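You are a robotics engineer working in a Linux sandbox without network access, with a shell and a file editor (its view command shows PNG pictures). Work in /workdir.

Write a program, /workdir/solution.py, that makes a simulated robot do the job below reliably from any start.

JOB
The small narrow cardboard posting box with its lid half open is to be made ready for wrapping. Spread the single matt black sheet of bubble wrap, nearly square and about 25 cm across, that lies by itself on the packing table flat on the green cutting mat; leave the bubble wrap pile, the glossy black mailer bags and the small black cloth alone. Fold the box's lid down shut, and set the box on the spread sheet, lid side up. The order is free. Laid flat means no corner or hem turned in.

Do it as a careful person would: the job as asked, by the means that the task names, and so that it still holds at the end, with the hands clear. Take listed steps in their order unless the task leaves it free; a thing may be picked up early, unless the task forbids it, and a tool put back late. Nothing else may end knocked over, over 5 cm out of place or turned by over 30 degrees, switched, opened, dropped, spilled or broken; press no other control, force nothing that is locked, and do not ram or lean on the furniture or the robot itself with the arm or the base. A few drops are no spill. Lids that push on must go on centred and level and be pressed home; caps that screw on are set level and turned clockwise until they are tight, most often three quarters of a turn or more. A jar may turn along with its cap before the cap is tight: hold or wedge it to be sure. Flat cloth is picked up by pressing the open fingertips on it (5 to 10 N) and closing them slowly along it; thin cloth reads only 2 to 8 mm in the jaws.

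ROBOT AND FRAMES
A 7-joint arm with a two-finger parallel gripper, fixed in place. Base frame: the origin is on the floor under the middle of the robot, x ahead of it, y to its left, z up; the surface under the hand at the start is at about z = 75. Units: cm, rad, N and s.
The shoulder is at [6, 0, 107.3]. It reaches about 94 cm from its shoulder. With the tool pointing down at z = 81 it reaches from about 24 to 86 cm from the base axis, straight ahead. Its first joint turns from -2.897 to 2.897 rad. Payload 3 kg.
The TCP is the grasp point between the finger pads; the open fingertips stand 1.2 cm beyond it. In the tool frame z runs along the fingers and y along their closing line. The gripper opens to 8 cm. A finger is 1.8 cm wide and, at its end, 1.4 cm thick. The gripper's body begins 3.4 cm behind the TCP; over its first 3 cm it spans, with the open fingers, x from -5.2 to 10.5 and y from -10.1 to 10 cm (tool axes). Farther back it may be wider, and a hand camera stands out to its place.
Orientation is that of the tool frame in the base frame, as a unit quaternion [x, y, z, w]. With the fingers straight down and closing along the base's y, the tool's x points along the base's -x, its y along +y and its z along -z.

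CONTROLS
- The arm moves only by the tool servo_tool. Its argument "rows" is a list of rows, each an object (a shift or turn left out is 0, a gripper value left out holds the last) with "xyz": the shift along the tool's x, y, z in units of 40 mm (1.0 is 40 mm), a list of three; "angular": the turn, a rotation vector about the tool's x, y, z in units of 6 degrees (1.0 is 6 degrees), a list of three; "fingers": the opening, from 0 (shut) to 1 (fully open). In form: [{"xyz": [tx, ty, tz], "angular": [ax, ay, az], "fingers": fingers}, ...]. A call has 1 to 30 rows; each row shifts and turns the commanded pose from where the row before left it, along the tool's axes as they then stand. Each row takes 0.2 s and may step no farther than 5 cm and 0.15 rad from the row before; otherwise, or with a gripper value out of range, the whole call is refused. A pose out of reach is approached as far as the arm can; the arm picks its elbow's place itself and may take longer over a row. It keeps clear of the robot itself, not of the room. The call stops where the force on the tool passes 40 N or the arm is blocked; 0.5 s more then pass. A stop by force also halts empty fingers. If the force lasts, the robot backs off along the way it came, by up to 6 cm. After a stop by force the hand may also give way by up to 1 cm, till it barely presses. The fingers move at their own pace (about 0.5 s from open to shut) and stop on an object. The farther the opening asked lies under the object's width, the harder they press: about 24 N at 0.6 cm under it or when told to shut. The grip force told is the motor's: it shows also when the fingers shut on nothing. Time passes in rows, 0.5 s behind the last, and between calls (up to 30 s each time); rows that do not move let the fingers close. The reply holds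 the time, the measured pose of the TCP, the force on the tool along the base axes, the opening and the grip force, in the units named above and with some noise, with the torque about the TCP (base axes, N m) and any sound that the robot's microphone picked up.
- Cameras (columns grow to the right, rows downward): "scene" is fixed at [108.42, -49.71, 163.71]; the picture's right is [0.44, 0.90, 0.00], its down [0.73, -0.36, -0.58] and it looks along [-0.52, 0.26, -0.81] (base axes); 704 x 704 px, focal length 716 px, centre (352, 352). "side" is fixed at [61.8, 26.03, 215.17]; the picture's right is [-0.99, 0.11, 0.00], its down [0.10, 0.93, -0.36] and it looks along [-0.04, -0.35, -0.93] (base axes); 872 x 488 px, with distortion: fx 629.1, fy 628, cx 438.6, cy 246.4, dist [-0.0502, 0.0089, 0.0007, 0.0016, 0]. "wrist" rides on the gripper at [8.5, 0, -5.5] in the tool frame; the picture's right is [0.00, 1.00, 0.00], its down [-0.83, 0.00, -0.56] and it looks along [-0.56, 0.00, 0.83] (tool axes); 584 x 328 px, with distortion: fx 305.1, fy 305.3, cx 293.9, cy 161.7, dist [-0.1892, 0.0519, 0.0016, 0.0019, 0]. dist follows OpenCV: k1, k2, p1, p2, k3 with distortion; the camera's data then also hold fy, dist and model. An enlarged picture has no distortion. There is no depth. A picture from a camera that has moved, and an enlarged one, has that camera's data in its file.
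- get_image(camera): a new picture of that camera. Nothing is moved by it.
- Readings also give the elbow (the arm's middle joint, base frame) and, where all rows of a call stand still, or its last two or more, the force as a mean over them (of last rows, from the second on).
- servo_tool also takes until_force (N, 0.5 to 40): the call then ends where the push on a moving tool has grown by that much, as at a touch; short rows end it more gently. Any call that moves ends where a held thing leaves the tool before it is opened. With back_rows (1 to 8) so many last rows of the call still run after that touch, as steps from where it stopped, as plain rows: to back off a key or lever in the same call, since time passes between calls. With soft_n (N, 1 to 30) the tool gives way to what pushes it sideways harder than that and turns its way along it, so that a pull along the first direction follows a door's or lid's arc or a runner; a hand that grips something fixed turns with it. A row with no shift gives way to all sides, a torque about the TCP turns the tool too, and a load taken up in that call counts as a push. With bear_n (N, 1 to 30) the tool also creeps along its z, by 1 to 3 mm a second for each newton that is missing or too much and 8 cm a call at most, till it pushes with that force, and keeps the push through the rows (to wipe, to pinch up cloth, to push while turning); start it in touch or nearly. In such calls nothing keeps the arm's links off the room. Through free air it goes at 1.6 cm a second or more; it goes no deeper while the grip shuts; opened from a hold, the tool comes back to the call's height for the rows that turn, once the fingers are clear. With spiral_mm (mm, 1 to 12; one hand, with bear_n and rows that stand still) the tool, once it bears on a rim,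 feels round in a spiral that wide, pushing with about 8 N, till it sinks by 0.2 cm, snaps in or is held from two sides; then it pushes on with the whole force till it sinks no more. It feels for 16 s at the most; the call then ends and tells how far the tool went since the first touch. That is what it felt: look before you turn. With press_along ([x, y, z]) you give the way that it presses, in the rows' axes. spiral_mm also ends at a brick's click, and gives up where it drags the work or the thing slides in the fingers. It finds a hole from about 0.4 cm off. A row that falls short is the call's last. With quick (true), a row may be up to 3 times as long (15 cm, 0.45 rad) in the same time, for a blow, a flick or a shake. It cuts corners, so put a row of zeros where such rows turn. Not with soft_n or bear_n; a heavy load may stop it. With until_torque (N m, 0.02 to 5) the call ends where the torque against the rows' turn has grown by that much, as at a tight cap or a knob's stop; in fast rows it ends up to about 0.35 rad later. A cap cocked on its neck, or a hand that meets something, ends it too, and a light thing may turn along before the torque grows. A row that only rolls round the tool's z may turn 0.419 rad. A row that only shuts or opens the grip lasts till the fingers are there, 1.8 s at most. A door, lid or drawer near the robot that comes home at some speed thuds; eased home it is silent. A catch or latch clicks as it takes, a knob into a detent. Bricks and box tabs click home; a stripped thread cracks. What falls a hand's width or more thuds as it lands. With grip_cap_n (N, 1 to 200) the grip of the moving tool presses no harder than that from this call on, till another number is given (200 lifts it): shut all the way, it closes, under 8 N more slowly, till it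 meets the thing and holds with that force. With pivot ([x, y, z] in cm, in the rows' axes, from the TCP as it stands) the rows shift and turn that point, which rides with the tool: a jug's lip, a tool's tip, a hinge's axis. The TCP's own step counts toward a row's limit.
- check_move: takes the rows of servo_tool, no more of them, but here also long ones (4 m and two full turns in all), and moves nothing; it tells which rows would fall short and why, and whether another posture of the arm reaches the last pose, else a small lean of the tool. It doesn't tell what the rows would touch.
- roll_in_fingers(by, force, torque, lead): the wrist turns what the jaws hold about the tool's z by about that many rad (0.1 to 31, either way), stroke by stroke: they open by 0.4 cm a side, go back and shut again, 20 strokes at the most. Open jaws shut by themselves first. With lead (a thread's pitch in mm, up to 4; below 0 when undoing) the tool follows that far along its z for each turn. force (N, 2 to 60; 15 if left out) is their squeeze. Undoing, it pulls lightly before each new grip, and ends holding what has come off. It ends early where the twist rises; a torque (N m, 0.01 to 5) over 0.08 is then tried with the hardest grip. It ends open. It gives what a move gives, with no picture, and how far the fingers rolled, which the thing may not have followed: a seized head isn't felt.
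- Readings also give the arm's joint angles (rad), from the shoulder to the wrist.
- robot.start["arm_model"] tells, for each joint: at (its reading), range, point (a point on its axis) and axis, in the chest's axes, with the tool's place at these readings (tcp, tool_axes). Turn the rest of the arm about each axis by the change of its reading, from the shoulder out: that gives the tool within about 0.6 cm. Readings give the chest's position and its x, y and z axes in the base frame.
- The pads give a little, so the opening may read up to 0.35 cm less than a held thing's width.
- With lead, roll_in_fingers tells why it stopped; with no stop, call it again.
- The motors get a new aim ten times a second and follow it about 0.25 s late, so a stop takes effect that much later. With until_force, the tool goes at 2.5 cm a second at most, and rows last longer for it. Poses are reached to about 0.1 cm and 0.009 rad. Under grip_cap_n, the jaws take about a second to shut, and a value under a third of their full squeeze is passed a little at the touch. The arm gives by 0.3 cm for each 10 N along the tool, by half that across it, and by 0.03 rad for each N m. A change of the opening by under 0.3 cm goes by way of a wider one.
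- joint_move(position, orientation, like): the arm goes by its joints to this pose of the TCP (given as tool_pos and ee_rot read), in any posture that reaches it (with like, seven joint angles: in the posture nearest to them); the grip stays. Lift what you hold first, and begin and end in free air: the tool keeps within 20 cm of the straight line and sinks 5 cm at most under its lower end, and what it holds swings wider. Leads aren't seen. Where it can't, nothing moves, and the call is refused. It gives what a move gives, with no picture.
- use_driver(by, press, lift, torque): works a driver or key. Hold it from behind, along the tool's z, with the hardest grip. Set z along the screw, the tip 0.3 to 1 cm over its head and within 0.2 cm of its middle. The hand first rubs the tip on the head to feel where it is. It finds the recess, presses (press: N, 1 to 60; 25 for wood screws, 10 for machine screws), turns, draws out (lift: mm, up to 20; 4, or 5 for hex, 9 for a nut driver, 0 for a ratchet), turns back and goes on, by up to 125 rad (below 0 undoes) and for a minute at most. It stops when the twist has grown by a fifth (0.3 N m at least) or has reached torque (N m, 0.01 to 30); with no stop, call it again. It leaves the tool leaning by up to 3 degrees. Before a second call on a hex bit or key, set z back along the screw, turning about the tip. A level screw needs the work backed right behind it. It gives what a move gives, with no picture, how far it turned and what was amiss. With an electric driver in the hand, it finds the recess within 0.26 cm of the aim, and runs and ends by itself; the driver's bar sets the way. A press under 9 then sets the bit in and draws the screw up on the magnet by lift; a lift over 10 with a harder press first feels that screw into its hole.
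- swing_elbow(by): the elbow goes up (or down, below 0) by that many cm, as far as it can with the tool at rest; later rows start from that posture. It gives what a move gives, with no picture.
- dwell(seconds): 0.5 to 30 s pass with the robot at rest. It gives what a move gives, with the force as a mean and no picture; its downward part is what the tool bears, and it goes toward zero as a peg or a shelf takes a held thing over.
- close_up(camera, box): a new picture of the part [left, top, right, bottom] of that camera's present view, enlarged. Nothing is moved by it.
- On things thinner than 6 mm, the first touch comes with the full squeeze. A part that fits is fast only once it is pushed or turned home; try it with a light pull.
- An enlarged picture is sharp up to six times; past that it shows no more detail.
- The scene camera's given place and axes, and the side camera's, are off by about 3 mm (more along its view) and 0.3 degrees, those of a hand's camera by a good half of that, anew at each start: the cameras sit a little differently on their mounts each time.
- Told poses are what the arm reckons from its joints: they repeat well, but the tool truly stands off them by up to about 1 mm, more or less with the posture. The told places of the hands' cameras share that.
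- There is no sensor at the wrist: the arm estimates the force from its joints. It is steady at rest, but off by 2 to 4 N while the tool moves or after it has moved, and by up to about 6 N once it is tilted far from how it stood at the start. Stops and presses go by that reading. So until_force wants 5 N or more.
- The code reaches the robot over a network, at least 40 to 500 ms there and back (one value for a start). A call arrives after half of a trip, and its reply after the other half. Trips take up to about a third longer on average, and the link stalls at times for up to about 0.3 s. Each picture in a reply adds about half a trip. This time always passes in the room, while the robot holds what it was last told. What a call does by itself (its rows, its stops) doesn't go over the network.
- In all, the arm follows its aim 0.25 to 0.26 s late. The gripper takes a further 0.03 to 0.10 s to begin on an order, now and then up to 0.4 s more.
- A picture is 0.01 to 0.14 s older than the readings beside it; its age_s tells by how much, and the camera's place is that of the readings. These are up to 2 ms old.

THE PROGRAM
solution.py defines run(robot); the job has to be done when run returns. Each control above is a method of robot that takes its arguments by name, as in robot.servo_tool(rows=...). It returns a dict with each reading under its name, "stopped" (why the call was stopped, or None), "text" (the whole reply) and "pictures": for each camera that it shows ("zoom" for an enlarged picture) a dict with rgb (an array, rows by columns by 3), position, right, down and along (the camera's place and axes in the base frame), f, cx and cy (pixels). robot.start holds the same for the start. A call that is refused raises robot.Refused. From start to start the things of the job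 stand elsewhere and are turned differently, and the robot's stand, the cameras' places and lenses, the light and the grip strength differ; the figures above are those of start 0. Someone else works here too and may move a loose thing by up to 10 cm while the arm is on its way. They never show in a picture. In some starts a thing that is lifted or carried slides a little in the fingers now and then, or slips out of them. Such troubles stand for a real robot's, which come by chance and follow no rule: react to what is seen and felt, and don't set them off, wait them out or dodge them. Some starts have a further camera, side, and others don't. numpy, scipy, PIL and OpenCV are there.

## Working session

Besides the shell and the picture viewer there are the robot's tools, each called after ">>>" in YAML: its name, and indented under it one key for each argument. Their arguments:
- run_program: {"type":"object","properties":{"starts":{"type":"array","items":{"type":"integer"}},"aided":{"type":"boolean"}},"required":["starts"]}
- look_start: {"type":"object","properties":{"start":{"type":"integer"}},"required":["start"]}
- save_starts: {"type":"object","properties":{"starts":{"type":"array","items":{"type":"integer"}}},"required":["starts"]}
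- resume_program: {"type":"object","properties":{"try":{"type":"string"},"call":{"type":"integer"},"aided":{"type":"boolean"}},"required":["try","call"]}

Start 0 reads:
clock: 0.0
tool_pos: [35.17, -40.48, 106.26]
ee_rot: [0.0, 1.0, 0.0, 0.0]
ft_force: [0.0, 0.0, 0.0]
wrist_torque: [0.0, 0.0, 0.0]
finger_gap: 7.99
grasp_force: 0.0
joint angles: [-0.888, -0.134, -0.056, 2.248, -0.009, 1.028, -0.939]
elbow: [8.11, -3.32, 139.68]
chest position: [0.01, -0.0, 107.31]
chest axes: [[1.0, -0.0004, 0.0], [0.0004, 1.0, 0.0], [0.0, 0.0, 1.0]]
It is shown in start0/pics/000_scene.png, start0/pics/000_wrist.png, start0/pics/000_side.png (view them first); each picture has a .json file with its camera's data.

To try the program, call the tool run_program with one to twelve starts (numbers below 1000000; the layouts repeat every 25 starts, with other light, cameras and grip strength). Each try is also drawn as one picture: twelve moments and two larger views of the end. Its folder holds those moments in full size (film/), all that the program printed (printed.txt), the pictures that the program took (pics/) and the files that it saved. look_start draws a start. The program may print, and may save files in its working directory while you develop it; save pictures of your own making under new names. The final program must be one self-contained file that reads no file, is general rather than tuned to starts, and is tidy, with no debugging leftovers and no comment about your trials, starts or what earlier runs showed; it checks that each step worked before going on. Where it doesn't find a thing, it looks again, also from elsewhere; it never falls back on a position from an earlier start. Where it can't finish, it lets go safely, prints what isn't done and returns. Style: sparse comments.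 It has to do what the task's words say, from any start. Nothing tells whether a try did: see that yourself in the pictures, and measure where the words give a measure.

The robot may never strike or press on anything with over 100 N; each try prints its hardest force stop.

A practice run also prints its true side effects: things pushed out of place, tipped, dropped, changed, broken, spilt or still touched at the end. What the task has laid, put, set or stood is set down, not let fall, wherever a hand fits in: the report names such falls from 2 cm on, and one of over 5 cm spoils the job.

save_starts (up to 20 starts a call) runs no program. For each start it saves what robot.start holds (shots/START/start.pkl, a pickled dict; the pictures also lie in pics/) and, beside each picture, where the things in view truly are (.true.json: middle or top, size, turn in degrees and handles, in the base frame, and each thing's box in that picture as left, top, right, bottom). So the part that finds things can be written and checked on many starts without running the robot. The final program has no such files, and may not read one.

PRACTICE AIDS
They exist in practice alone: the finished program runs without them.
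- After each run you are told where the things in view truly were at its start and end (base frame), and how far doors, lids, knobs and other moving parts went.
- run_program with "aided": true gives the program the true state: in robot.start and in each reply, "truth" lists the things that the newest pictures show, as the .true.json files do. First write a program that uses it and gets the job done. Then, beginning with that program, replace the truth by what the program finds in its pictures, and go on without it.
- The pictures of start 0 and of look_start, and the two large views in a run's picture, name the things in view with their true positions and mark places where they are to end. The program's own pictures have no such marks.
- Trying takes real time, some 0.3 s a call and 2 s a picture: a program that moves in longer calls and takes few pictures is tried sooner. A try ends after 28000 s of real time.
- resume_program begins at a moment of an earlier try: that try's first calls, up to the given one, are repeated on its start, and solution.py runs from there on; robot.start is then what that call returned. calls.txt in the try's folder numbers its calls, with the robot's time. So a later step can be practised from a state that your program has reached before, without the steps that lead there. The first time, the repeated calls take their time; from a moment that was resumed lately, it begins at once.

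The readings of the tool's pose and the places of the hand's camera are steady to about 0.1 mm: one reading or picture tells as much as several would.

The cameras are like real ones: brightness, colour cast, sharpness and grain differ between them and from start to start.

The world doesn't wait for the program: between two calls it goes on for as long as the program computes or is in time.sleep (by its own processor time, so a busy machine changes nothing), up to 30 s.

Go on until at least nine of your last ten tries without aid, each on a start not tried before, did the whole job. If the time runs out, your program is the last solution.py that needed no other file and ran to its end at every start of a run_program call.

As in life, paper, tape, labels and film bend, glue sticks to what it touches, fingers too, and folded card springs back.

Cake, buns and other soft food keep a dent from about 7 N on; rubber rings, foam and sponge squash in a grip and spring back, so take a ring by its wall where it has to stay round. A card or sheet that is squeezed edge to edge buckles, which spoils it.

```bash
cd /workdir; ls -laR . | head -50; cat start0/pics/*.json; nproc; free -g; python3 -V; pip list 2>/dev/null | head -50
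```

```text
.:
total 16
drwxr-xr-x  4 agent agent 4096 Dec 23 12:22 .
drwxr-xr-x 22 root  root  4096 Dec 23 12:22 ..
drwxr-xr-x  2 agent agent 4096 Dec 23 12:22 pics
drwxr-xr-x  3 agent agent 4096 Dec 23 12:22 start0

./pics:
total 8
drwxr-xr-x 2 agent agent 4096 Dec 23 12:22 .
drwxr-xr-x 4 agent agent 4096 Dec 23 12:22 ..

./start0:
total 12
drwxr-xr-x 3 agent agent 4096 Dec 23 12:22 .
drwxr-xr-x 4 agent agent 4096 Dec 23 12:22 ..
drwxr-xr-x 2 agent agent 4096 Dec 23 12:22 pics

./start0/pics:
total 1580
drwxr-xr-x 2 agent agent   4096 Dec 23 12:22 .
drwxr-xr-x 3 agent agent   4096 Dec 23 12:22 ..
-rw-r--r-- 1 agent agent    197 Jan  1  1970 000_scene.json
-rw-r--r-- 1 agent agent 744662 Jan  1  1970 000_scene.png
-rw-r--r-- 1 agent agent    272 Jan  1  1970 000_side.json
-rw-r--r-- 1 agent agent 603747 Jan  1  1970 000_side.png
-rw-r--r-- 1 agent agent    271 Jan  1  1970 000_wrist.json
-rw-r--r-- 1 agent agent 241916 Jan  1  1970 000_wrist.png
{"position": [108.42, -49.71, 163.71], "right": [0.4411, 0.8975, 0.0], "down": [0.7288, -0.3582, -0.5835], "along": [-0.5237, 0.2574, -0.8121], "f": 716.3, "cx": 352.0, "cy": 352.0, "age_s": 0.081}{"position": [61.8, 26.03, 215.17], "right": [-0.994, 0.1098, 0.0], "down": [0.1026, 0.9288, -0.3561], "along": [-0.0391, -0.3539, -0.9345], "f": 629.1, "cx": 438.6, "cy": 246.4, "fy": 628.0, "dist": [-0.0502, 0.0089, 0.0007, 0.0016, 0], "model": "radial", "age_s": 0.092}{"position": [26.73, -40.47, 111.72], "right": [0.0004, 1.0, 0.0001], "down": [0.8272, -0.0004, 0.562], "along": [0.562, -0.0002, -0.8272], "f": 305.1, "cx": 293.9, "cy": 161.7, "fy": 305.3, "dist": [-0.1892, 0.0519, 0.0016, 0.0019, 0], "model": "radial", "age_s": 0.075}2
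               total        used        free      shared  buff/cache   available
Mem:               3           0           3           0           0           3
Swap:              0           0           0
Python 3.13.15
```

View /workdir/start0/pics/000_scene.png

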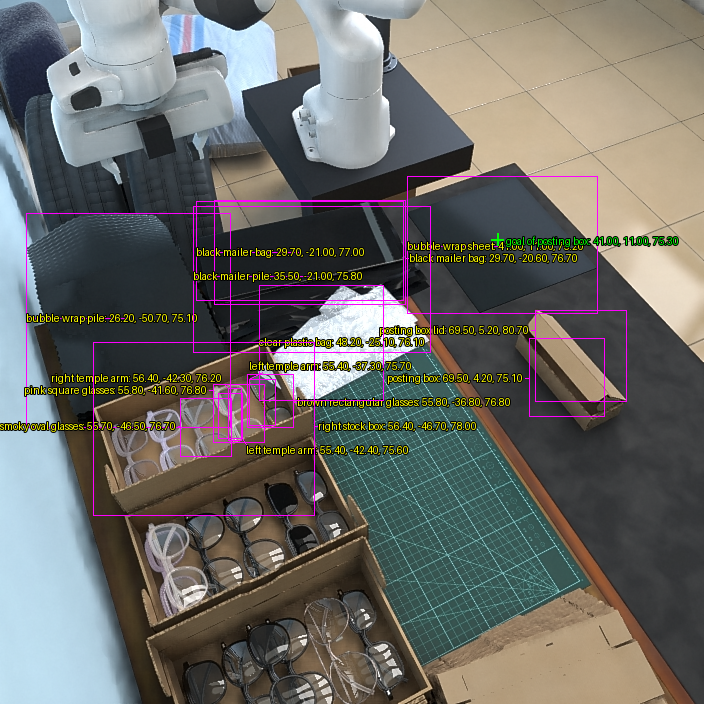

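View /workdir/start0/pics/000_wrist.png

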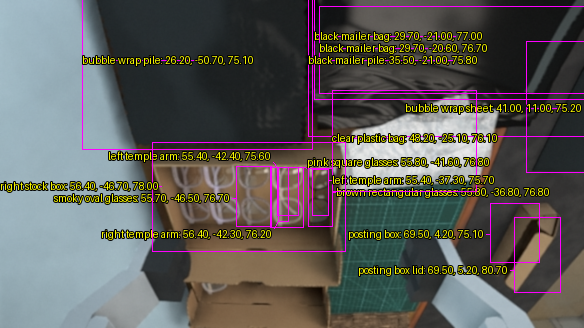

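View /workdir/start0/pics/000_side.png

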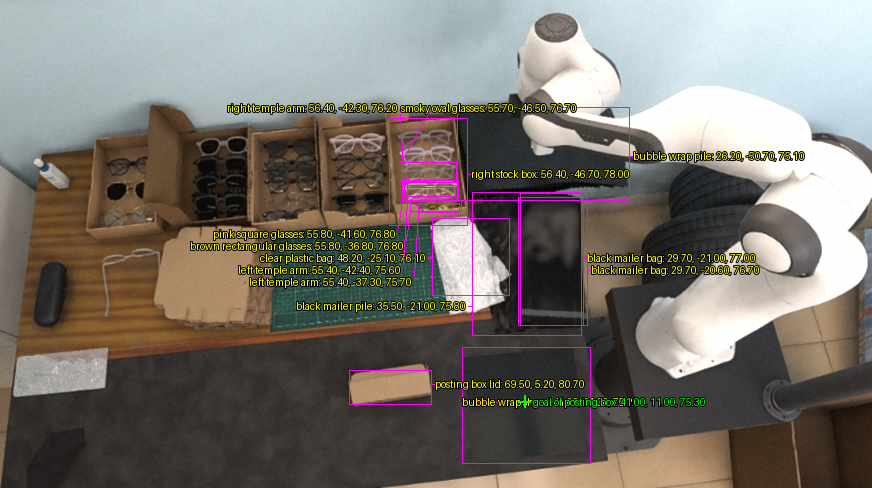

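>>> save_starts:
  starts: [0,1,2,3,4,5,6,7,8,9,10,11,12,13,14,15,16,17,18,19]

```text
shots/0: start.pkl, pics/000_scene.true.json, pics/000_wrist.true.json, pics/000_side.true.json
shots/1: start.pkl, pics/000_scene.true.json, pics/000_wrist.true.json, pics/000_side.true.json
shots/2: start.pkl, pics/000_scene.true.json, pics/000_wrist.true.json, pics/000_side.true.json
shots/3: start.pkl, pics/000_scene.true.json, pics/000_wrist.true.json, pics/000_side.true.json
shots/4: start.pkl, pics/000_scene.true.json, pics/000_wrist.true.json, pics/000_side.true.json
shots/5: start.pkl, pics/000_scene.true.json, pics/000_wrist.true.json, pics/000_side.true.json
shots/6: start.pkl, pics/000_scene.true.json, pics/000_wrist.true.json, pics/000_side.true.json
shots/7: start.pkl, pics/000_scene.true.json, pics/000_wrist.true.json, pics/000_side.true.json
shots/8: start.pkl, pics/000_scene.true.json, pics/000_wrist.true.json, pics/000_side.true.json
shots/9: start.pkl, pics/000_scene.true.json, pics/000_wrist.true.json, pics/000_side.true.json
shots/10: start.pkl, pics/000_scene.true.json, pics/000_wrist.true.json, pics/000_side.true.json
shots/11: start.pkl, pics/000_scene.true.json, pics/000_wrist.true.json, pics/000_side.true.json
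shots/12: start.pkl, pics/000_scene.true.json, pics/000_wrist.true.json, pics/000_side.true.json
shots/13: start.pkl, pics/000_scene.true.json, pics/000_wrist.true.json, pics/000_side.true.json
shots/14: start.pkl, pics/000_scene.true.json, pics/000_wrist.true.json, pics/000_side.true.json
shots/15: start.pkl, pics/000_scene.true.json, pics/000_wrist.true.json, pics/000_side.true.json
shots/16: start.pkl, pics/000_scene.true.json, pics/000_wrist.true.json, pics/000_side.true.json
shots/17: start.pkl, pics/000_scene.true.json, pics/000_wrist.true.json, pics/000_side.true.json
shots/18: start.pkl, pics/000_scene.true.json, pics/000_wrist.true.json, pics/000_side.true.json
shots/19: start.pkl, pics/000_scene.true.json, pics/000_wrist.true.json, pics/000_side.true.json
```

```bash
cd /workdir; ls shots shots/0 shots/0/pics; cat shots/0/pics/*scene*.true.json; python3 -c "
import numpy, scipy, cv2, PIL; print(numpy.__version__, scipy.__version__, cv2.__version__, PIL.__version__)"
```

```text
shots:
0
1
10
11
12
13
14
15
16
17
18
19
2
3
4
5
6
7
8
9

shots/0:
pics
start.pkl

shots/0/pics:
000_scene.json
000_scene.png
000_scene.true.json
000_side.json
000_side.png
000_side.true.json
000_wrist.json
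000_wrist.png
000_wrist.true.json
{"time_s": 0.0, "things": [{"name": "bubble wrap sheet", "centre": [41.0, 11.0, 75.2], "corners": [[28.3, 0.0, 75.2], [53.3, -0.5, 75.2], [53.7, 22.0, 75.2], [28.7, 22.5, 75.2]], "top_z": 75.2, "own_corners": [[53.7, 22.0, 75.2], [28.7, 22.5, 75.2], [28.3, 0.0, 75.2], [53.3, -0.5, 75.2]], "lies_open": 1.0, "box": [407, 176, 597, 313]}, {"name": "cutting mat", "top": [77.0, -22.0, 75.2], "size": [30.0, 20.0], "yaw": 180.0}, {"name": "posting box lid", "centre": [69.5, 5.2, 80.7], "moves": "turns", "axis": [1.0, 0.03, 0.0], "pivot": [69.4, 7.2, 78.7], "now": 45.6, "shut_open": [90.0, 0.0], "box": [535, 310, 626, 401]}, {"name": "posting box", "centre": [69.5, 4.2, 75.1], "size": [5.9, 16.8, 0.2], "yaw": -88.0, "tilt": 0, "foot_top_z": [75.0, 75.2], "box": [529, 338, 604, 416]}, {"name": "bubble wrap pile", "centre": [26.2, -50.7, 75.1], "size": [41.7, 23.6, 7.2], "yaw": 180.0, "tilt": 0, "foot_top_z": [71.5, 78.7], "box": [26, 213, 230, 427]}, {"name": "black mailer bag", "centre": [29.7, -21.0, 77.0], "corners": [[34.0, -38.4, 77.1], [39.4, -6.9, 77.0], [25.2, -4.4, 77.1], [19.8, -35.9, 77.0]], "top_z": 77.2, "own_corners": [[39.4, -6.9, 77.0], [25.2, -4.4, 77.1], [19.8, -35.9, 77.0], [34.0, -38.4, 77.1]], "lies_open": 1.0, "box": [196, 201, 403, 300]}, {"name": "pink square glasses", "centre": [55.8, -41.6, 76.8], "size": [13.7, 4.4, 1.6], "yaw": -180.0, "tilt": 4, "foot_top_z": [75.4, 78.1], "box": [213, 384, 264, 442]}, {"name": "brown rectangular glasses", "centre": [55.8, -36.8, 76.8], "size": [13.7, 3.4, 1.6], "yaw": -180.0, "tilt": 4, "foot_top_z": [75.5, 78.2], "box": [247, 374, 293, 427]}, {"name": "black mailer bag", "centre": [29.7, -20.6, 76.7], "corners": [[34.9, -37.8, 76.8], [38.8, -6.0, 76.7], [24.4, -4.3, 76.7], [20.6, -36.0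, 76.7]], "top_z": 76.8, "own_corners": [[38.8, -6.0, 76.7], [24.4, -4.3, 76.7], [20.6, -36.0, 76.7], [34.9, -37.8, 76.8]], "lies_open": 1.0, "box": [214, 200, 405, 304]}, {"name": "black mailer pile", "centre": [35.5, -21.0, 75.8], "size": [24.9, 34.6, 1.6], "yaw": 173.0, "tilt": 0, "foot_top_z": [75.0, 76.6], "box": [193, 206, 430, 352]}, {"name": "smoky oval glasses", "centre": [55.7, -46.5, 76.7], "size": [13.7, 4.7, 1.6], "yaw": -180.0, "tilt": 4, "foot_top_z": [75.4, 78.1], "box": [180, 398, 231, 456]}, {"name": "clear plastic bag", "centre": [48.2, -25.1, 76.1], "corners": [[49.1, -36.7, 76.1], [57.2, -32.5, 76.2], [47.5, -14.0, 76.1], [39.5, -18.2, 76.5]], "top_z": 76.9, "own_corners": [[47.5, -14.0, 76.1], [39.5, -18.2, 76.5], [49.1, -36.7, 76.1], [57.2, -32.5, 76.2]], "lies_open": 1.0, "box": [259, 285, 383, 400]}, {"name": "left temple arm", "centre": [55.4, -42.4, 75.6], "moves": "turns", "axis": [0.0, -1.0, 0.03], "pivot": [49.2, -42.9, 75.6], "now": 85.0, "shut_open": [85.0, 0.0], "box": [218, 393, 242, 438]}, {"name": "right temple arm", "centre": [56.4, -42.3, 76.2], "moves": "turns", "axis": [0.0, 1.0, -0.03], "pivot": [62.5, -42.9, 76.8], "now": 87.7, "shut_open": [88.0, 0.0], "box": [228, 388, 241, 440]}, {"name": "left temple arm", "centre": [55.4, -37.3, 75.7], "moves": "turns", "axis": [0.0, -1.0, 0.03], "pivot": [49.2, -37.9, 75.7], "now": 85.0, "shut_open": [85.0, 0.0], "box": [249, 379, 275, 425]}, {"name": "right stock box", "centre": [56.4, -46.7, 78.0], "size": [16.6, 25.0, 5.8], "yaw": 180.0, "tilt": 1, "foot_top_z": [75.0, 81.1], "box": [93, 342, 314, 515]}]}2.3.5 1.16.1 4.12.0 12.3.0
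```

>>> save_starts:
  starts: [20,21,22,23,24,25,26,27,28,29,30,31,32,33,34,35,36,37,38,39]

```text
shots/20: start.pkl, pics/000_scene.true.json, pics/000_wrist.true.json, pics/000_side.true.json
shots/21: start.pkl, pics/000_scene.true.json, pics/000_wrist.true.json, pics/000_side.true.json
shots/22: start.pkl, pics/000_scene.true.json, pics/000_wrist.true.json, pics/000_side.true.json
shots/23: start.pkl, pics/000_scene.true.json, pics/000_wrist.true.json, pics/000_side.true.json
shots/24: start.pkl, pics/000_scene.true.json, pics/000_wrist.true.json, pics/000_side.true.json
shots/25: start.pkl, pics/000_scene.true.json, pics/000_wrist.true.json, pics/000_side.true.json
shots/26: start.pkl, pics/000_scene.true.json, pics/000_wrist.true.json, pics/000_side.true.json
shots/27: start.pkl, pics/000_scene.true.json, pics/000_wrist.true.json, pics/000_side.true.json
shots/28: start.pkl, pics/000_scene.true.json, pics/000_wrist.true.json, pics/000_side.true.json
shots/29: start.pkl, pics/000_scene.true.json, pics/000_wrist.true.json, pics/000_side.true.json
shots/30: start.pkl, pics/000_scene.true.json, pics/000_wrist.true.json, pics/000_side.true.json
shots/31: start.pkl, pics/000_scene.true.json, pics/000_wrist.true.json, pics/000_side.true.json
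shots/32: start.pkl, pics/000_scene.true.json, pics/000_wrist.true.json, pics/000_side.true.json
shots/33: start.pkl, pics/000_scene.true.json, pics/000_wrist.true.json, pics/000_side.true.json
shots/34: start.pkl, pics/000_scene.true.json, pics/000_wrist.true.json, pics/000_side.true.json
shots/35: start.pkl, pics/000_scene.true.json, pics/000_wrist.true.json, pics/000_side.true.json
shots/36: start.pkl, pics/000_scene.true.json, pics/000_wrist.true.json, pics/000_side.true.json
shots/37: start.pkl, pics/000_scene.true.json, pics/000_wrist.true.json, pics/000_side.true.json
shots/38: start.pkl, pics/000_scene.true.json, pics/000_wrist.true.json, pics/000_side.true.json
shots/39: start.pkl, pics/000_scene.true.json, pics/000_wrist.true.json, pics/000_side.true.json
```

```bash
cd /workdir; cat > show_truth.py <<'E'
import json,glob,pickle,os,sys
import numpy as np
for s in range(40):
    p=f'shots/{s}/start.pkl'
    if not os.path.exists(p): continue
    st=pickle.load(open(p,'rb'))
    T={}
    for f in sorted(glob.glob(f'shots/{s}/pics/*.true.json')):
        for t in json.load(open(f))['things']:
            T.setdefault(t['name'],t)
    print(s, list(st['pictures'].keys()), st['tool_pos'], st['pictures']['scene']['position'])
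    for n in ['bubble wrap sheet','cutting mat','posting box','posting box lid']:
        t=dict(T.get(n,{})); t.pop('box',0); t.pop('own_corners',0); t.pop('name',0)
        print('   ',n,t)
    if s==0:
        print({k:v for k,v in st.items() if k!='pictures'})
    print('    ', sorted(T.keys()))
E
python3 show_truth.py | cut -c1-4000 | head -130
```

```text
0 ['scene', 'wrist', 'side'] [35.17, -40.48, 106.26] [108.42 -49.71 163.71]
    bubble wrap sheet {'centre': [41.0, 11.0, 75.2], 'corners': [[28.3, 0.0, 75.2], [53.3, -0.5, 75.2], [53.7, 22.0, 75.2], [28.7, 22.5, 75.2]], 'top_z': 75.2, 'lies_open': 1.0}
    cutting mat {'top': [77.0, -22.0, 75.2], 'size': [30.0, 20.0], 'yaw': 180.0}
    posting box {'centre': [69.5, 4.2, 75.1], 'size': [5.9, 16.8, 0.2], 'yaw': -88.0, 'tilt': 0, 'foot_top_z': [75.0, 75.2]}
    posting box lid {'centre': [69.5, 5.2, 80.7], 'moves': 'turns', 'axis': [1.0, 0.03, 0.0], 'pivot': [69.4, 7.2, 78.7], 'now': 45.6, 'shut_open': [90.0, 0.0]}
{'stopped': None, 'text': 'clock: 0.0\ntool_pos: [35.17, -40.48, 106.26]\nee_rot: [0.0, 1.0, 0.0, 0.0]\nft_force: [0.0, 0.0, 0.0]\nwrist_torque: [0.0, 0.0, 0.0]\nfinger_gap: 7.99\ngrasp_force: 0.0\njoint angles: [-0.888, -0.134, -0.056, 2.248, -0.009, 1.028, -0.939]\nelbow: [8.11, -3.32, 139.68]\nchest position: [0.01, -0.0, 107.31]\nchest axes: [[1.0, -0.0004, 0.0], [0.0004, 1.0, 0.0], [0.0, 0.0, 1.0]]', 'clock': 0.0, 'tool_pos': [35.17, -40.48, 106.26], 'ee_rot': [0.0, 1.0, 0.0, 0.0], 'ft_force': [0.0, 0.0, 0.0], 'wrist_torque': [0.0, 0.0, 0.0], 'finger_gap': 7.99, 'grasp_force': 0.0, 'joint angles': [-0.888, -0.134, -0.056, 2.248, -0.009, 1.028, -0.939], 'elbow': [8.11, -3.32, 139.68], 'chest position': [0.01, -0.0, 107.31], 'chest axes': [[1.0, -0.0004, 0.0], [0.0004, 1.0, 0.0], [0.0, 0.0, 1.0]], 'arm_model':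 {'at': [-0.88767, -0.13474, -0.05637, 2.24781, -0.0089, 1.028, -0.93864], 'range': [[-2.86234, 2.86234], [-1.72788, 1.72788], [-2.86234, 2.86234], [0.10472, 3.03687], [-2.86234, 2.86234], [-0.57596, 3.12414], [-3.64774, 2.07694]], 'point': [[6.0, 0.0, 0.0], [6.0, 0.0, 0.0], [3.32, 3.29, 31.31], [8.11, -3.33, 32.42], [29.99, -33.35, 19.66], [29.99, -33.35, 19.66], [35.19, -40.46, 8.96]], 'axis': [[0.0, 0.0, 1.0], [0.7756, 0.6312, 0.0], [-0.0847, 0.1041, 0.9909], [0.8097, 0.5868, 0.0076], [0.5057, -0.6911, -0.5163], [0.807, 0.5906, -0.0001], [0.0001, -0.0002, -1.0]], 'slides': [False, False, False, False, False, False, False], 'tcp': [35.19, -40.46, -1.04], 'tool_axes': [[-1.0, 0.0005, -0.0001], [0.0005, 1.0, -0.0002], [0.0001, -0.0002, -1.0]]}}
     ['black mailer bag', 'black mailer pile', 'brown rectangular glasses', 'bubble wrap pile', 'bubble wrap sheet', 'clear plastic bag', 'cutting mat', 'left temple arm', 'pink square glasses', 'posting box', 'posting box lid', 'right stock box', 'right temple arm', 'smoky oval glasses']
1 ['scene', 'wrist', 'side'] [38.06, -24.83, 105.67] [ 63.64  48.06 158.67]
    bubble wrap sheet {'centre': [41.0, 11.0, 75.2], 'corners': [[28.3, 0.0, 75.2], [53.3, -0.5, 75.2], [53.7, 22.0, 75.2], [28.7, 22.5, 75.2]], 'top_z': 75.2, 'lies_open': 1.0}
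    cutting mat {'top': [77.0, -22.0, 75.2], 'size': [30.0, 20.0], 'yaw': -180.0}
    posting box {'centre': [68.7, -2.1, 75.1], 'size': [5.9, 16.8, 0.2], 'yaw': -83.0, 'tilt': 0, 'foot_top_z': [75.0, 75.2]}
    posting box lid {'centre': [68.6, -1.2, 80.7], 'moves': 'turns', 'axis': [0.99, 0.12, 0.0], 'pivot': [68.3, 0.8, 78.7], 'now': 45.6, 'shut_open': [90.0, 0.0]}
     ['black mailer bag', 'black mailer pile', 'brown rectangular glasses', 'bubble wrap sheet', 'clear plastic bag', 'cutting mat', 'left temple arm', 'pink square glasses', 'posting box', 'posting box lid', 'right temple arm']
2 ['scene', 'wrist', 'side'] [44.06, -9.7, 108.96] [ 95.37  23.51 169.21]
    bubble wrap sheet {'centre': [41.0, 16.0, 75.2], 'corners': [[28.3, 5.0, 75.2], [53.3, 4.5, 75.2], [53.7, 27.0, 75.2], [28.7, 27.5, 75.2]], 'top_z': 75.2, 'lies_open': 1.0}
    cutting mat {'top': [77.0, -17.0, 75.2], 'size': [30.0, 20.0], 'yaw': -180.0}
    posting box {'centre': [70.3, 2.1, 75.1], 'size': [5.9, 16.8, 0.2], 'yaw': -76.0, 'tilt': 0, 'foot_top_z': [75.0, 75.2]}
    posting box lid {'centre': [70.1, 3.0, 80.7], 'moves': 'turns', 'axis': [0.97, 0.24, 0.0], 'pivot': [69.6, 5.0, 78.7], 'now': 45.6, 'shut_open': [90.0, 0.0]}
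     ['black mailer bag', 'black mailer pile', 'box near end wall', 'bubble wrap sheet', 'clear plastic bag', 'corner tab', 'cutting mat', 'lid ear', 'posting box', 'posting box lid', 'tuck flap']
3 ['scene', 'wrist', 'side'] [45.43, -7.78, 103.45] [ 99.23  20.11 164.86]
    bubble wrap sheet {'centre': [41.0, 11.0, 75.2], 'corners': [[28.3, 0.0, 75.2], [53.3, -0.5, 75.2], [53.7, 22.0, 75.2], [28.7, 22.5, 75.2]], 'top_z': 75.2, 'lies_open': 1.0}
    cutting mat {'top': [77.0, -22.0, 75.2], 'size': [30.0, 20.0], 'yaw': -180.0}
    posting box {'centre': [65.1, -0.4, 75.1], 'size': [5.9, 16.8, 0.2], 'yaw': -67.0, 'tilt': 0, 'foot_top_z': [75.0, 75.2]}
    posting box lid {'centre': [64.7, 0.5, 80.7], 'moves': 'turns', 'axis': [0.92, 0.39, 0.0], 'pivot': [63.9, 2.3, 78.7], 'now': 45.6, 'shut_open': [90.0, 0.0]}
     ['black mailer bag', 'black mailer pile', 'box near end wall', 'bubble wrap sheet', 'clear plastic bag', 'corner tab', 'cutting mat', 'lid ear', 'posting box', 'posting box lid', 'tuck flap']
4 ['scene', 'wrist', 'side'] [48.42, -9.43, 104.89] [116.73 -51.36 153.89]
    bubble wrap sheet {'centre': [41.0, 16.0, 75.2], 'corners': [[28.3, 5.0, 75.2], [53.3, 4.5, 75.2], [53.7, 27.0, 75.2], [28.7, 27.5, 75.2]], 'top_z': 75.2, 'lies_open': 1.0}
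    cutting mat {'top': [77.0, -17.0, 75.2], 'size': [30.0, 20.0], 'yaw': 180.0}
    posting box {'centre': [76.2, 7.3, 75.1], 'size': [5.9, 16.8, 0.2], 'yaw': -119.0, 'tilt': 0, 'foot_top_z': [75.0, 75.2]}
    posting box lid {'centre': [76.6, 8.1, 80.7], 'moves': 'turns', 'axis': [0.88, -0.48, 0.0], 'pivot': [77.6, 9.9, 78.7], 'now': 45.6, 'shut_open': [90.0, 0.0]}
     ['black mailer bag', 'black mailer pile', 'brown rectangular glasses', 'bubble wrap sheet', 'clear plastic bag', 'cutting mat', 'left temple arm', 'lid ear', 'posting box', 'posting box lid', 'right temple arm', 'tuck flap']
5 ['scene', 'wrist', 'side'] [43.14, 14.04, 102.79] [132.13 -13.28 144.94]
    bubble wrap sheet {'centre': [41.0, 11.0, 75.2], 'corners': [[28.3, 0.0, 75.2], [53.3, -0.5, 75.2], [53.7, 22.0, 75.2], [28.7, 22.5, 75.2]], 'top_z': 75.2, 'lies_open': 1.0}
    cutting mat {'top': [77.0, -22.0, 75.2], 'size': [30.0, 20.0], 'yaw': -180.0}
    posting box {'centre': [76.2, 1.3, 75.1], 'size': [5.9, 16.8, 0.2], 'yaw': -78.0, 'tilt': 0, 'foot_top_z': [75.0, 75.2]}
    posting box lid {'centre': [76.0, 2.2, 80.7], 'moves': 'turns', 'axis': [0.98, 0.21, 0.0], 'pivot': [75.6, 4.2, 78.7], 'now': 45.6, 'shut_open': [90.0, 0.0]}
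     ['box back wall', 'box near end wall', 'bubble wrap sheet', 'clear plastic bag', 'corner tab', 'cutting mat', 'lid ear', 'posting box', 'posting box lid', 'tuck flap']
6 ['scene', 'wrist', 'side'] [34.69, -25.85, 103.41] [  4.88  46.12 144.12]
    bubble wrap sheet {'centre': [41.0, 11.0, 75.2], 'corners': [[28.3, 0.0, 75.2], [53.3, -0.5, 75.2], [53.7, 22.0, 75.2], [28.7, 22.5, 75.2]], 'top_z': 75.2, 'lies_open': 1.0}
    cutting mat {'top': [77.0, -22.0, 75.2], 'size': [30.0, 20.0], 'yaw': -180.0}
    posting box {'centre': [60.3, -1.0, 75.1], 'size': [5.9, 16.8, 0.2], 'yaw': 154.0, 'tilt': 0, 'foot_top_z': [75.0, 75.2]}
    posting box lid {'centre': [61.1, -1.4, 80.7], 'moves': 'turns', 'axis': [-0.43, -0.9, 0.0], 'pivot': [63.0, -2.2, 78.7], 'now': 45.6, 'shut_open': [90.0, 0.0]}
     ['black mailer bag', 'black mailer pile', 'brown rectangular glasses', 'bubble wrap pile', 'bubble wrap sheet', 'clear plastic bag', 'cutting mat', 'left temple arm', 'lid ear', 'posting box', 'posting box lid', 'right temple arm']
7 ['scene', 'wrist', 'side'] [29.52, -39.78, 105.74] [ 77.47  33.58 167.51]
    bubble wrap sheet {'centre': [41.0, 11.0, 75.2], 'corners': [[28.3, 0.0, 75.2], [53.3, -0.5, 75.2], [53.7, 22.0, 75.2], [28.7, 22.5, 75.2]], 'top_z': 75.2, 'lies_open': 1.0}
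    cutting mat {'top': [77.0, -22.0, 75.2], 'size': [30.0, 20.0], 'yaw': -180.0}
    posting box {'centre': [63.2, 0.4, 75.1], 'size': [5.9, 16.8, 0.2], 'yaw': -66.0, 'tilt': 0, 'foot_top_z': [75.0, 75.2]}
    posting box lid {'centre': [62.8, 1.3, 80.7], 'moves': 'turns', 'axis': [0.91, 0.41, 0.0], 'pivot': [62.0, 3.1, 78.7], 'now': 45.6, 'shut_open': [90.0, 0.0]}
     ['black mailer bag', 'black mailer pile', 'brown rectangular glasses', 'bubble wrap pile', 'bubble wrap sheet', 'clear plastic bag', 'cutting mat', 'left temple arm', 'pink square glasses', 'posting box', 'posting box lid', 'right temple arm', 'smoky oval glasses']
8 ['scene', 'wrist', 'side'] [42.83, 16.02, 105.89] [126.02 -38.92 150.79]
    bubble wrap sheet {'centre': [41.0, 11.0, 75.2], 'corners': [[28.3, 0.0, 75.2], [53.3, -0.5, 75.2], [53.7, 22.0, 75.2], [28.7, 22.5, 75.2]], 'top_z': 75.2, 'lies_open': 1.0}
    cutting mat {'top': [77.0, -22.0, 75.2], 'size': [30.0, 20.0], 'yaw': -180.0}
    posting box {'centre': [69.6, 2.9, 75.1], 'size': [5.9, 16.8, 0.2], 'yaw': -97.0, 'tilt': 0, 'foot_top_z': [75.0, 75.2]}
    posting box lid {'centre': [69.7, 3.8, 80.7], 'moves': 'turns', 'axis': [0.99, -0.11, 0.0], 'pivot': [69.9, 5.8, 78.7], 'now': 45.6, 'shut_open': [90.0, 0.0]}
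     ['box back wall', 'box front wall', 'box near end wall', 'bubble wrap sheet', 'corner tab', 'cutting mat', 'lid ear', 'posting box', 'posting box lid', 'tuck flap']
9 ['scene', 'wrist', 'side'] [42.67, 23.1, 106.73] [111.16 -18.28 170.59]
    bubble wrap sheet {'centre': [41.0, 11.0, 75.2], 'corners': [[28.3, 0.0, 75.2], [53.3, -0.5, 75.2], [53.7, 22.0, 75.2], [28.7, 22.5, 75.2]], 'top_z': 75.2, 'lies_open': 1.0}
    cutting mat {'top': [77.0, -22.0, 75.2], 'size': [30.0, 20.0], 'yaw': 180.0}
    posting box {'centre': [63.4, -1.8, 75.1], 'size': [5.9, 16.8, 0.2], 'yaw': -114.0, 'tilt': 0, 'foot_top_z': [75.0, 75.2]}
    posting box lid {'centre': [63.8, -1.0, 80.7], 'moves': 'turns', 'axis': [0.92, -0.4, 0.0], 'pivot': [64.6, 0.9, 78.7], 'now': 45.6, 'shut_open': [90.0, 0.0]}
     ['box back wall', 'box near end wall', 'bubble wrap sheet', 'corner tab', 'cutting mat', 'lid ear', 'posting box', 'posting box lid', 'tuck flap']
10 ['scene', 'wrist', 'side'] [48.45, 2.4, 98.34] [124.58  -5.62 152.82]
    bubble wrap sheet {'centre': [41.0, 11.0, 75.2], 'corners': [[28.3, 0.0, 75.2], [53.3, -0.5, 75.2], [53.7, 22.0, 75.2], [28.7, 22.5, 75.2]], 'top_z': 75.2, 'lies_open': 1.0}
    cutting mat {'top': [77.0, -22.0, 75.2], 'size': [30.0, 20.0], 'yaw': -180.0}
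    posting box {'centre': [72.6, 3.9, 75.1], 'size': [5.9, 16.8, 0.2], 'yaw': -112.0, 'tilt': 0, 'foot_top_z': [75.0, 75.2]}
    posting box lid {'centre': [72.9, 4.7, 80.7], 'moves': 'turns', 'axis': [0.93, -0.37, 0.0], 'pivot': [73.7, 6.6, 78.7], 'now': 45.6, 'shut_open': [90.0, 0.0]}
     ['black mailer pile', 'box back wall', 'box front wall', 'box near end wall', 'bubble wrap sheet', 'clear plastic bag', 'corner tab', 'cutting mat', 'lid ear', 'posting box', 'posting box lid', 'tuck flap']
11 ['scene', 'wrist', 'side'] [38.67, -18.86, 101.42] [ 78.09  57.62 142.14]
    bubble wrap sheet {'centre': [41.0, 11.0, 75.2], 'corners': [[28.3, 0.0, 75.2], [53.3, -0.5, 75.2], [53.7, 22.0, 75.2], [28.7, 22.5, 75.2]], 'top_z': 75.2, 'lies_open': 1.0}
    cutting mat {'top': [77.0, -22.0, 75.2], 'size': [30.0, 20.0], 'yaw': -180.0}
    posting box {'centre': [68.2, 0.6, 75.1], 'size': [5.9, 16.8, 0.2], 'yaw': -124.0, 'tilt': 0, 'foot_top_z': [75.0, 75.2]}
    posting box lid {'centre': [68.7, 1.4, 80.7], 'moves': 'turns', 'axis': [0.83, -0.55, 0.0], 'pivot': [69.8, 3.1, 78.7], 'now': 45.6, 'shut_open': [90.0, 0.0]}
     ['black mailer bag', 'black mailer pile', 'brown rectangular glasses', 'bubble wrap sheet', 'clear plastic bag', 'cutting mat', 'left temple arm', 'pink square glasses', 'posting box', 'posting box lid', 'right temple arm']
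12 ['scene', 'wrist', 'side'] [41.09, 9.17, 106.38] [ 94.77 -55.9  169.28]
    bubble wrap sheet {'centre': [41.0, 11.0, 75.2], 'corners': [[28.3, 0.0, 75.2], [53.3, -0.5, 75.2], [53.7, 22.0, 75.2], [28.7, 22.5, 75.2]], 'top_z': 75.2, 'lies_open': 1.0}
    cutting mat {'top': [77.0, -22.0, 75.2], 'size': [30.0, 20.0], 'yaw': -180.0}
    posting box {'centre': [75.7, -4.1, 75.1], 'size': [5.9, 16.8, 0.2], 'yaw': -100.0, 'tilt': 0, 'foot_top_z': [75.0, 75.2]}
    posting box lid {'centre': [75.9, -3.2, 80.7], 'moves': 'turns', 'axis': [0.99, -0.17, 0.0], 'pivot': [76.2, -1.2, 78.7], 'now': 45.6, 'shut_open': [90.0, 0.0]}
     ['black mailer bag', 'black mailer pile', 'box near end wall', 'bubble wrap sheet', 'clear plastic bag', 'corner tab', 'cutting mat', 'lid ear', 'posting box', 'posting box lid', 'tuck flap']
13 ['scene', 'wrist', 'side'] [51.49, -7.23, 100.54] [157.37  23.82 159.4 ]
    bubble wrap sheet {'centre': [41.0, 16.0, 75.2], 'corners': [[28.3, 5.0, 75.2], [53.3, 4.5, 75.2], [53.7, 27.0, 75.2], [28.7, 27.5, 75.2]], 'top_z': 75.2, 'lies_open': 1.0}
    cutting mat {'top': [77.0, -17.0, 75.2], 'size': [30.0, 20.0], 'yaw': -180.0}
    posting box {'centre': [67.0, 3.1, 75.1], 'size': [5.9, 16.8, 0.2], 'yaw': -171.0, 'tilt': 0, 'foot_top_z': [75.0, 75.2]}
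    posting box lid {'centre': [67.9, 3.2, 80.7], 'moves': 'turns', 'axis': [0.16, -0.99, 0.0], 'pivot': [69.9, 3.6, 78.7], 'now': 45.6, 'shut_open': [90.0, 0.0]}
     ['box back wall', 'box far end wall', 'box front wall', 'bubble wrap sheet', 'clear plastic bag', 'corner tab', 'cutting mat', 'lid ear', 'posting box', 'posting box lid', 'tuck flap']
14 ['scene', 'wrist', 'side'] [42.75, -16.54, 99.39] [122.32 -45.07 150.95]
    bubble wrap sheet {'centre': [41.0, 11.0, 75.2], 'corners': [[28.3, 0.0, 75.2], [53.3, -0.5, 75.2], [53.7, 22.0, 75.2], [28.7, 22.5, 75.2]], 'top_z': 75.2, 'lies_open': 1.0}
    cutting mat {'top': [77.0, -22.0, 75.2], 'size': [30.0, 20.0], 'yaw': -180.0}
    posting box {'centre': [67.5, -0.7, 75.1], 'size': [5.9, 16.8, 0.2], 'yaw': -142.0, 'tilt': 0, 'foot_top_z': [75.0, 75.2]}
    posting box lid {'centre': [68.3, -0.1, 80.7], 'moves': 'turns', 'axis': [0.62, -0.79, 0.0], 'pivot': [69.9, 1.1, 78.7], 'now': 45.6, 'shut_open': [90.0, 0.0]}
     ['black mailer bag', 'black mailer pile', 'box front wall', 'brown rectangular glasses', 'bubble wrap sheet', 'clear plastic bag', 'cutting mat', 'left temple arm', 'posting box', 'posting box lid', 'right temple arm', 'tuck flap']
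15 ['scene', 'wrist', 'side'] [54.04, -10.97, 106.2] [ 29.69  49.67 146.21]
    bubble wrap sheet {'centre': [41.0, 6.0, 75.2], 'corners': [[28.3, -5.0, 75.2], [53.3, -5.5, 75.2], [53.7, 17.0, 75.2], [28.7, 17.5, 75.2]], 'top_z': 75.2, 'lies_open': 1.0}
    cutting mat {'top': [77.0, -27.0, 75.2], 'size': [30.0, 20.0], 'yaw': -180.0}
    posting box {'centre': [66.1, -8.9, 75.1], 'size': [5.9, 16.8, 0.2], 'yaw': -107.0, 'tilt': 0, 'foot_top_z': [75.0, 75.2]}
    posting box lid {'centre': [66.4, -8.0, 80.7], 'moves': 'turns', 'axis': [0.95, -0.3, 0.0], 'pivot': [67.0, -6.1, 78.7], 'now': 45.6, 'shut_open': [90.0, 0.0]}
     ['black mailer pile', 'box back wall', 'box front wall', 'box near end wall', 'bubble wrap sheet', 'clear plastic bag', 'corner tab', 'cutting mat', 'lid ear', 'posting box', 'posting box lid', 'tuck flap']
16 ['scene', 'wrist', 'side'] [48.45, -1.74, 98.66] [122.89  -8.   151.97]
    bubble wrap sheet {'centre': [41.0, 6.0, 75.2], 'corners': [[28.3, -5.0, 75.2], [53.3, -5.5, 75.2], [53.7, 17.0, 75.2], [28.7, 17.5, 75.2]], 'top_z': 75.2, 'lies_open': 1.0}
    cutting mat {'top': [77.0, -27.0, 75.2], 'size': [30.0, 20.0], 'yaw': -180.0}
    posting box {'centre': [64.0, -3.6, 75.1], 'size': [5.9, 16.8, 0.2], 'yaw': -79.0, 'tilt': 0, 'foot_top_z': [75.0, 75.2]}
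    posting box lid {'centre': [63.8, -2.7, 80.7], 'moves': 'turns', 'axis': [0.98, 0.19, 0.0], 'pivot': [63.4, -0.7, 78.7], 'now': 45.6, 'shut_open': [90.0, 0.0]}
     ['box back wall', 'box far end wall', 'box front wall', 'box near end wall', 'bubble wrap sheet', 'clear plastic bag', 'corner tab', 'cutting mat', 'lid ear', 'posting box', 'posting box lid', 'tuck flap']
17 ['scene', 'wrist', 'side'] [34.9, -33.66, 107.39] [ 79.72  31.05 167.69]
    bubble wrap sheet {'centre': [41.0, 11.0, 75.2], 'corners': [[28.3, 0.0, 75.2], [53.3, -0.5, 75.2], [53.7, 22.0, 75.2], [28.7, 22.5, 75.2]], 'top_z': 75.2, 'lies_open': 1.0}
    cutting mat {'top': [77.0, -22.0, 75.2], 'size': [30.0, 20.0], 'yaw': -180.0}
    posting box {'centre': [61.4, -4.2, 75.1], 'size': [5.9, 16.8, 0.2], 'yaw': -87.0, 'tilt': 0, 'foot_top_z': [75.0, 75.2]}
    posting box lid {'centre': [61.3, -3.3, 80.7], 'moves': 'turns', 'axis': [1.0, 0.05, 0.0], 'pivot': [61.2, -1.3, 78.7], 'now': 45.6, 'shut_open': [90.0, 0.0]}
     ['black mailer bag', 'black mailer pile', 'brown rectangular glasses', 'bubble wrap pile', 'bubble wrap sheet', 'clear plastic bag', 'cutting mat', 'left temple arm', 'pink square glasses', 'posting box', 'posting box lid', 'right temple arm']
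18 ['scene', 'wrist', 'side'] [46.51, -1.9, 105.7] [ 74.82  56.96 143.23]
    bubble wrap sheet {'centre': [41.0, 11.0, 75.2], 'corners': [[28.3, 0.0, 75.2], [53.3, -0.5, 75.2], [53.7, 22.0, 75.2], [28.7, 22.5, 75.2]], 'top_z': 75.2, 'lies_open': 1.0}
    cutting mat {'top': [77.0, -22.0, 75.2], 'size': [30.0, 20.0], 'yaw': -180.0}
    posting box {'centre': [66.3, -6.4, 75.1], 'size': [5.9, 16.8, 0.2], 'yaw': -94.0, 'tilt': 0, 'foot_top_z': [75.0, 75.2]}
    posting box lid {'centre': [66.3, -5.5, 80.7], 'moves': 'turns', 'axis': [1.0, -0.08, 0.0], 'pivot': [66.5, -3.5, 78.7], 'now': 45.6, 'shut_open': [90.0, 0.0]}
     ['black mailer pile', 'box back wall', 'box front wall', 'box near end wall', 'bubble wrap sheet', 'clear plastic bag', 'corner tab', 'cutting mat', 'lid ear', 'posting box', 'posting box lid', 'tuck flap']
19 ['scene', 'wrist', 'side'] [40.34, -0.06, 106.24] [106.11 -27.75 170.35]
    bubble wrap sheet {'centre': [41.0, 11.0, 75.2], 'corners': [[28.3, 0.0, 75.2], [53.3, -0.5, 75.2], [53.7, 22.0, 75.2], [28.7, 22.5, 75.2]], 'top_z': 75.2, 'lies_open': 1.0}
    cutting mat {'top': [77.0, -22.0, 75.2], 'size': [30.0, 20.0], 'yaw': 180.0}
    posting box {'centre': [71.2, -0.8, 75.1], 'size': [5.9, 16.8, 0.2], 'yaw': -151.0, 'tilt': 0, 'foot_top_z': [75.0, 75.2]}
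    posting box lid {'centre': [72.1, -0.3, 80.7], 'moves': 'turns', 'axis': [0.48, -0.88, 0.0], 'pivot': [73.8, 0.7, 78.7], 'now': 45.6, 'shut_open': [90.0, 0.0]}
     ['black mailer bag', 'black mailer pile', 'box front wall', 'box near end wall', 'bubble wrap sheet', 'clear plastic bag', 'corner tab', 'cutting mat', 'lid ear', 'posting box', 'posting box lid', 'tuck flap']
20 ['scene', 'wrist', 'side'] [50.03, 24.15, 100.28] [109.63 -16.04 173.06]
    bubble wrap sheet {'centre': [41.0, 11.0, 75.2], 'corners': [[28.3, 0.0, 75.2], [53.3, -0.5, 75.2], [53.7, 22.0, 75.2], [28.7, 22.5, 75.2]], 'top_z': 75.2, 'lies_open': 1.0}
    cutting mat {'top': [77.0, -22.0, 75.2], 'size': [30.0, 20.0], 'yaw': 180.0}
    posting box {'centre': [63.9, 1.7, 75.1], 'size': [5.9, 16.8, 0.2], 'yaw': 178.0, 'tilt': 0, 'foot_top_z': [75.0, 75.2]}
    posting box lid {'centre': [64.8, 1.6, 80.7], 'moves': 'turns', 'axis': [-0.03, -1.0, 0.0], 'pivot': [66.8, 1.6, 78.7], 'now': 45.6, 'shut_open': [90.0, 0.0]}
     ['box back wall', 'box far end wall', 'box front wall', 'box near end wall', 'bubble wrap sheet', 'corner tab', 'cutting mat', 'lid ear', 'posting box', 'posting box lid', 'tuck flap']
21 ['scene', 'wrist', 'side'] [38.01, -7.42, 107.12] [114.48  17.64 148.34]
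    bubble wrap sheet {'centre': [41.0, 6.0, 75.2], 'corners': [[28.3, -5.0, 75.2], [53.3, -5.5, 75.2], [53.7, 17.0, 75.2], [28.7, 17.5, 75.2]], 'top_z': 75.2, 'lies_open': 1.0}
    cutting mat {'top': [77.0, -27.0, 75.2], 'size': [30.0, 20.0], 'yaw': 180.0}Exception ignored on flushing sys.stdout:
BrokenPipeError: [Errno 32] Broken pipe
```

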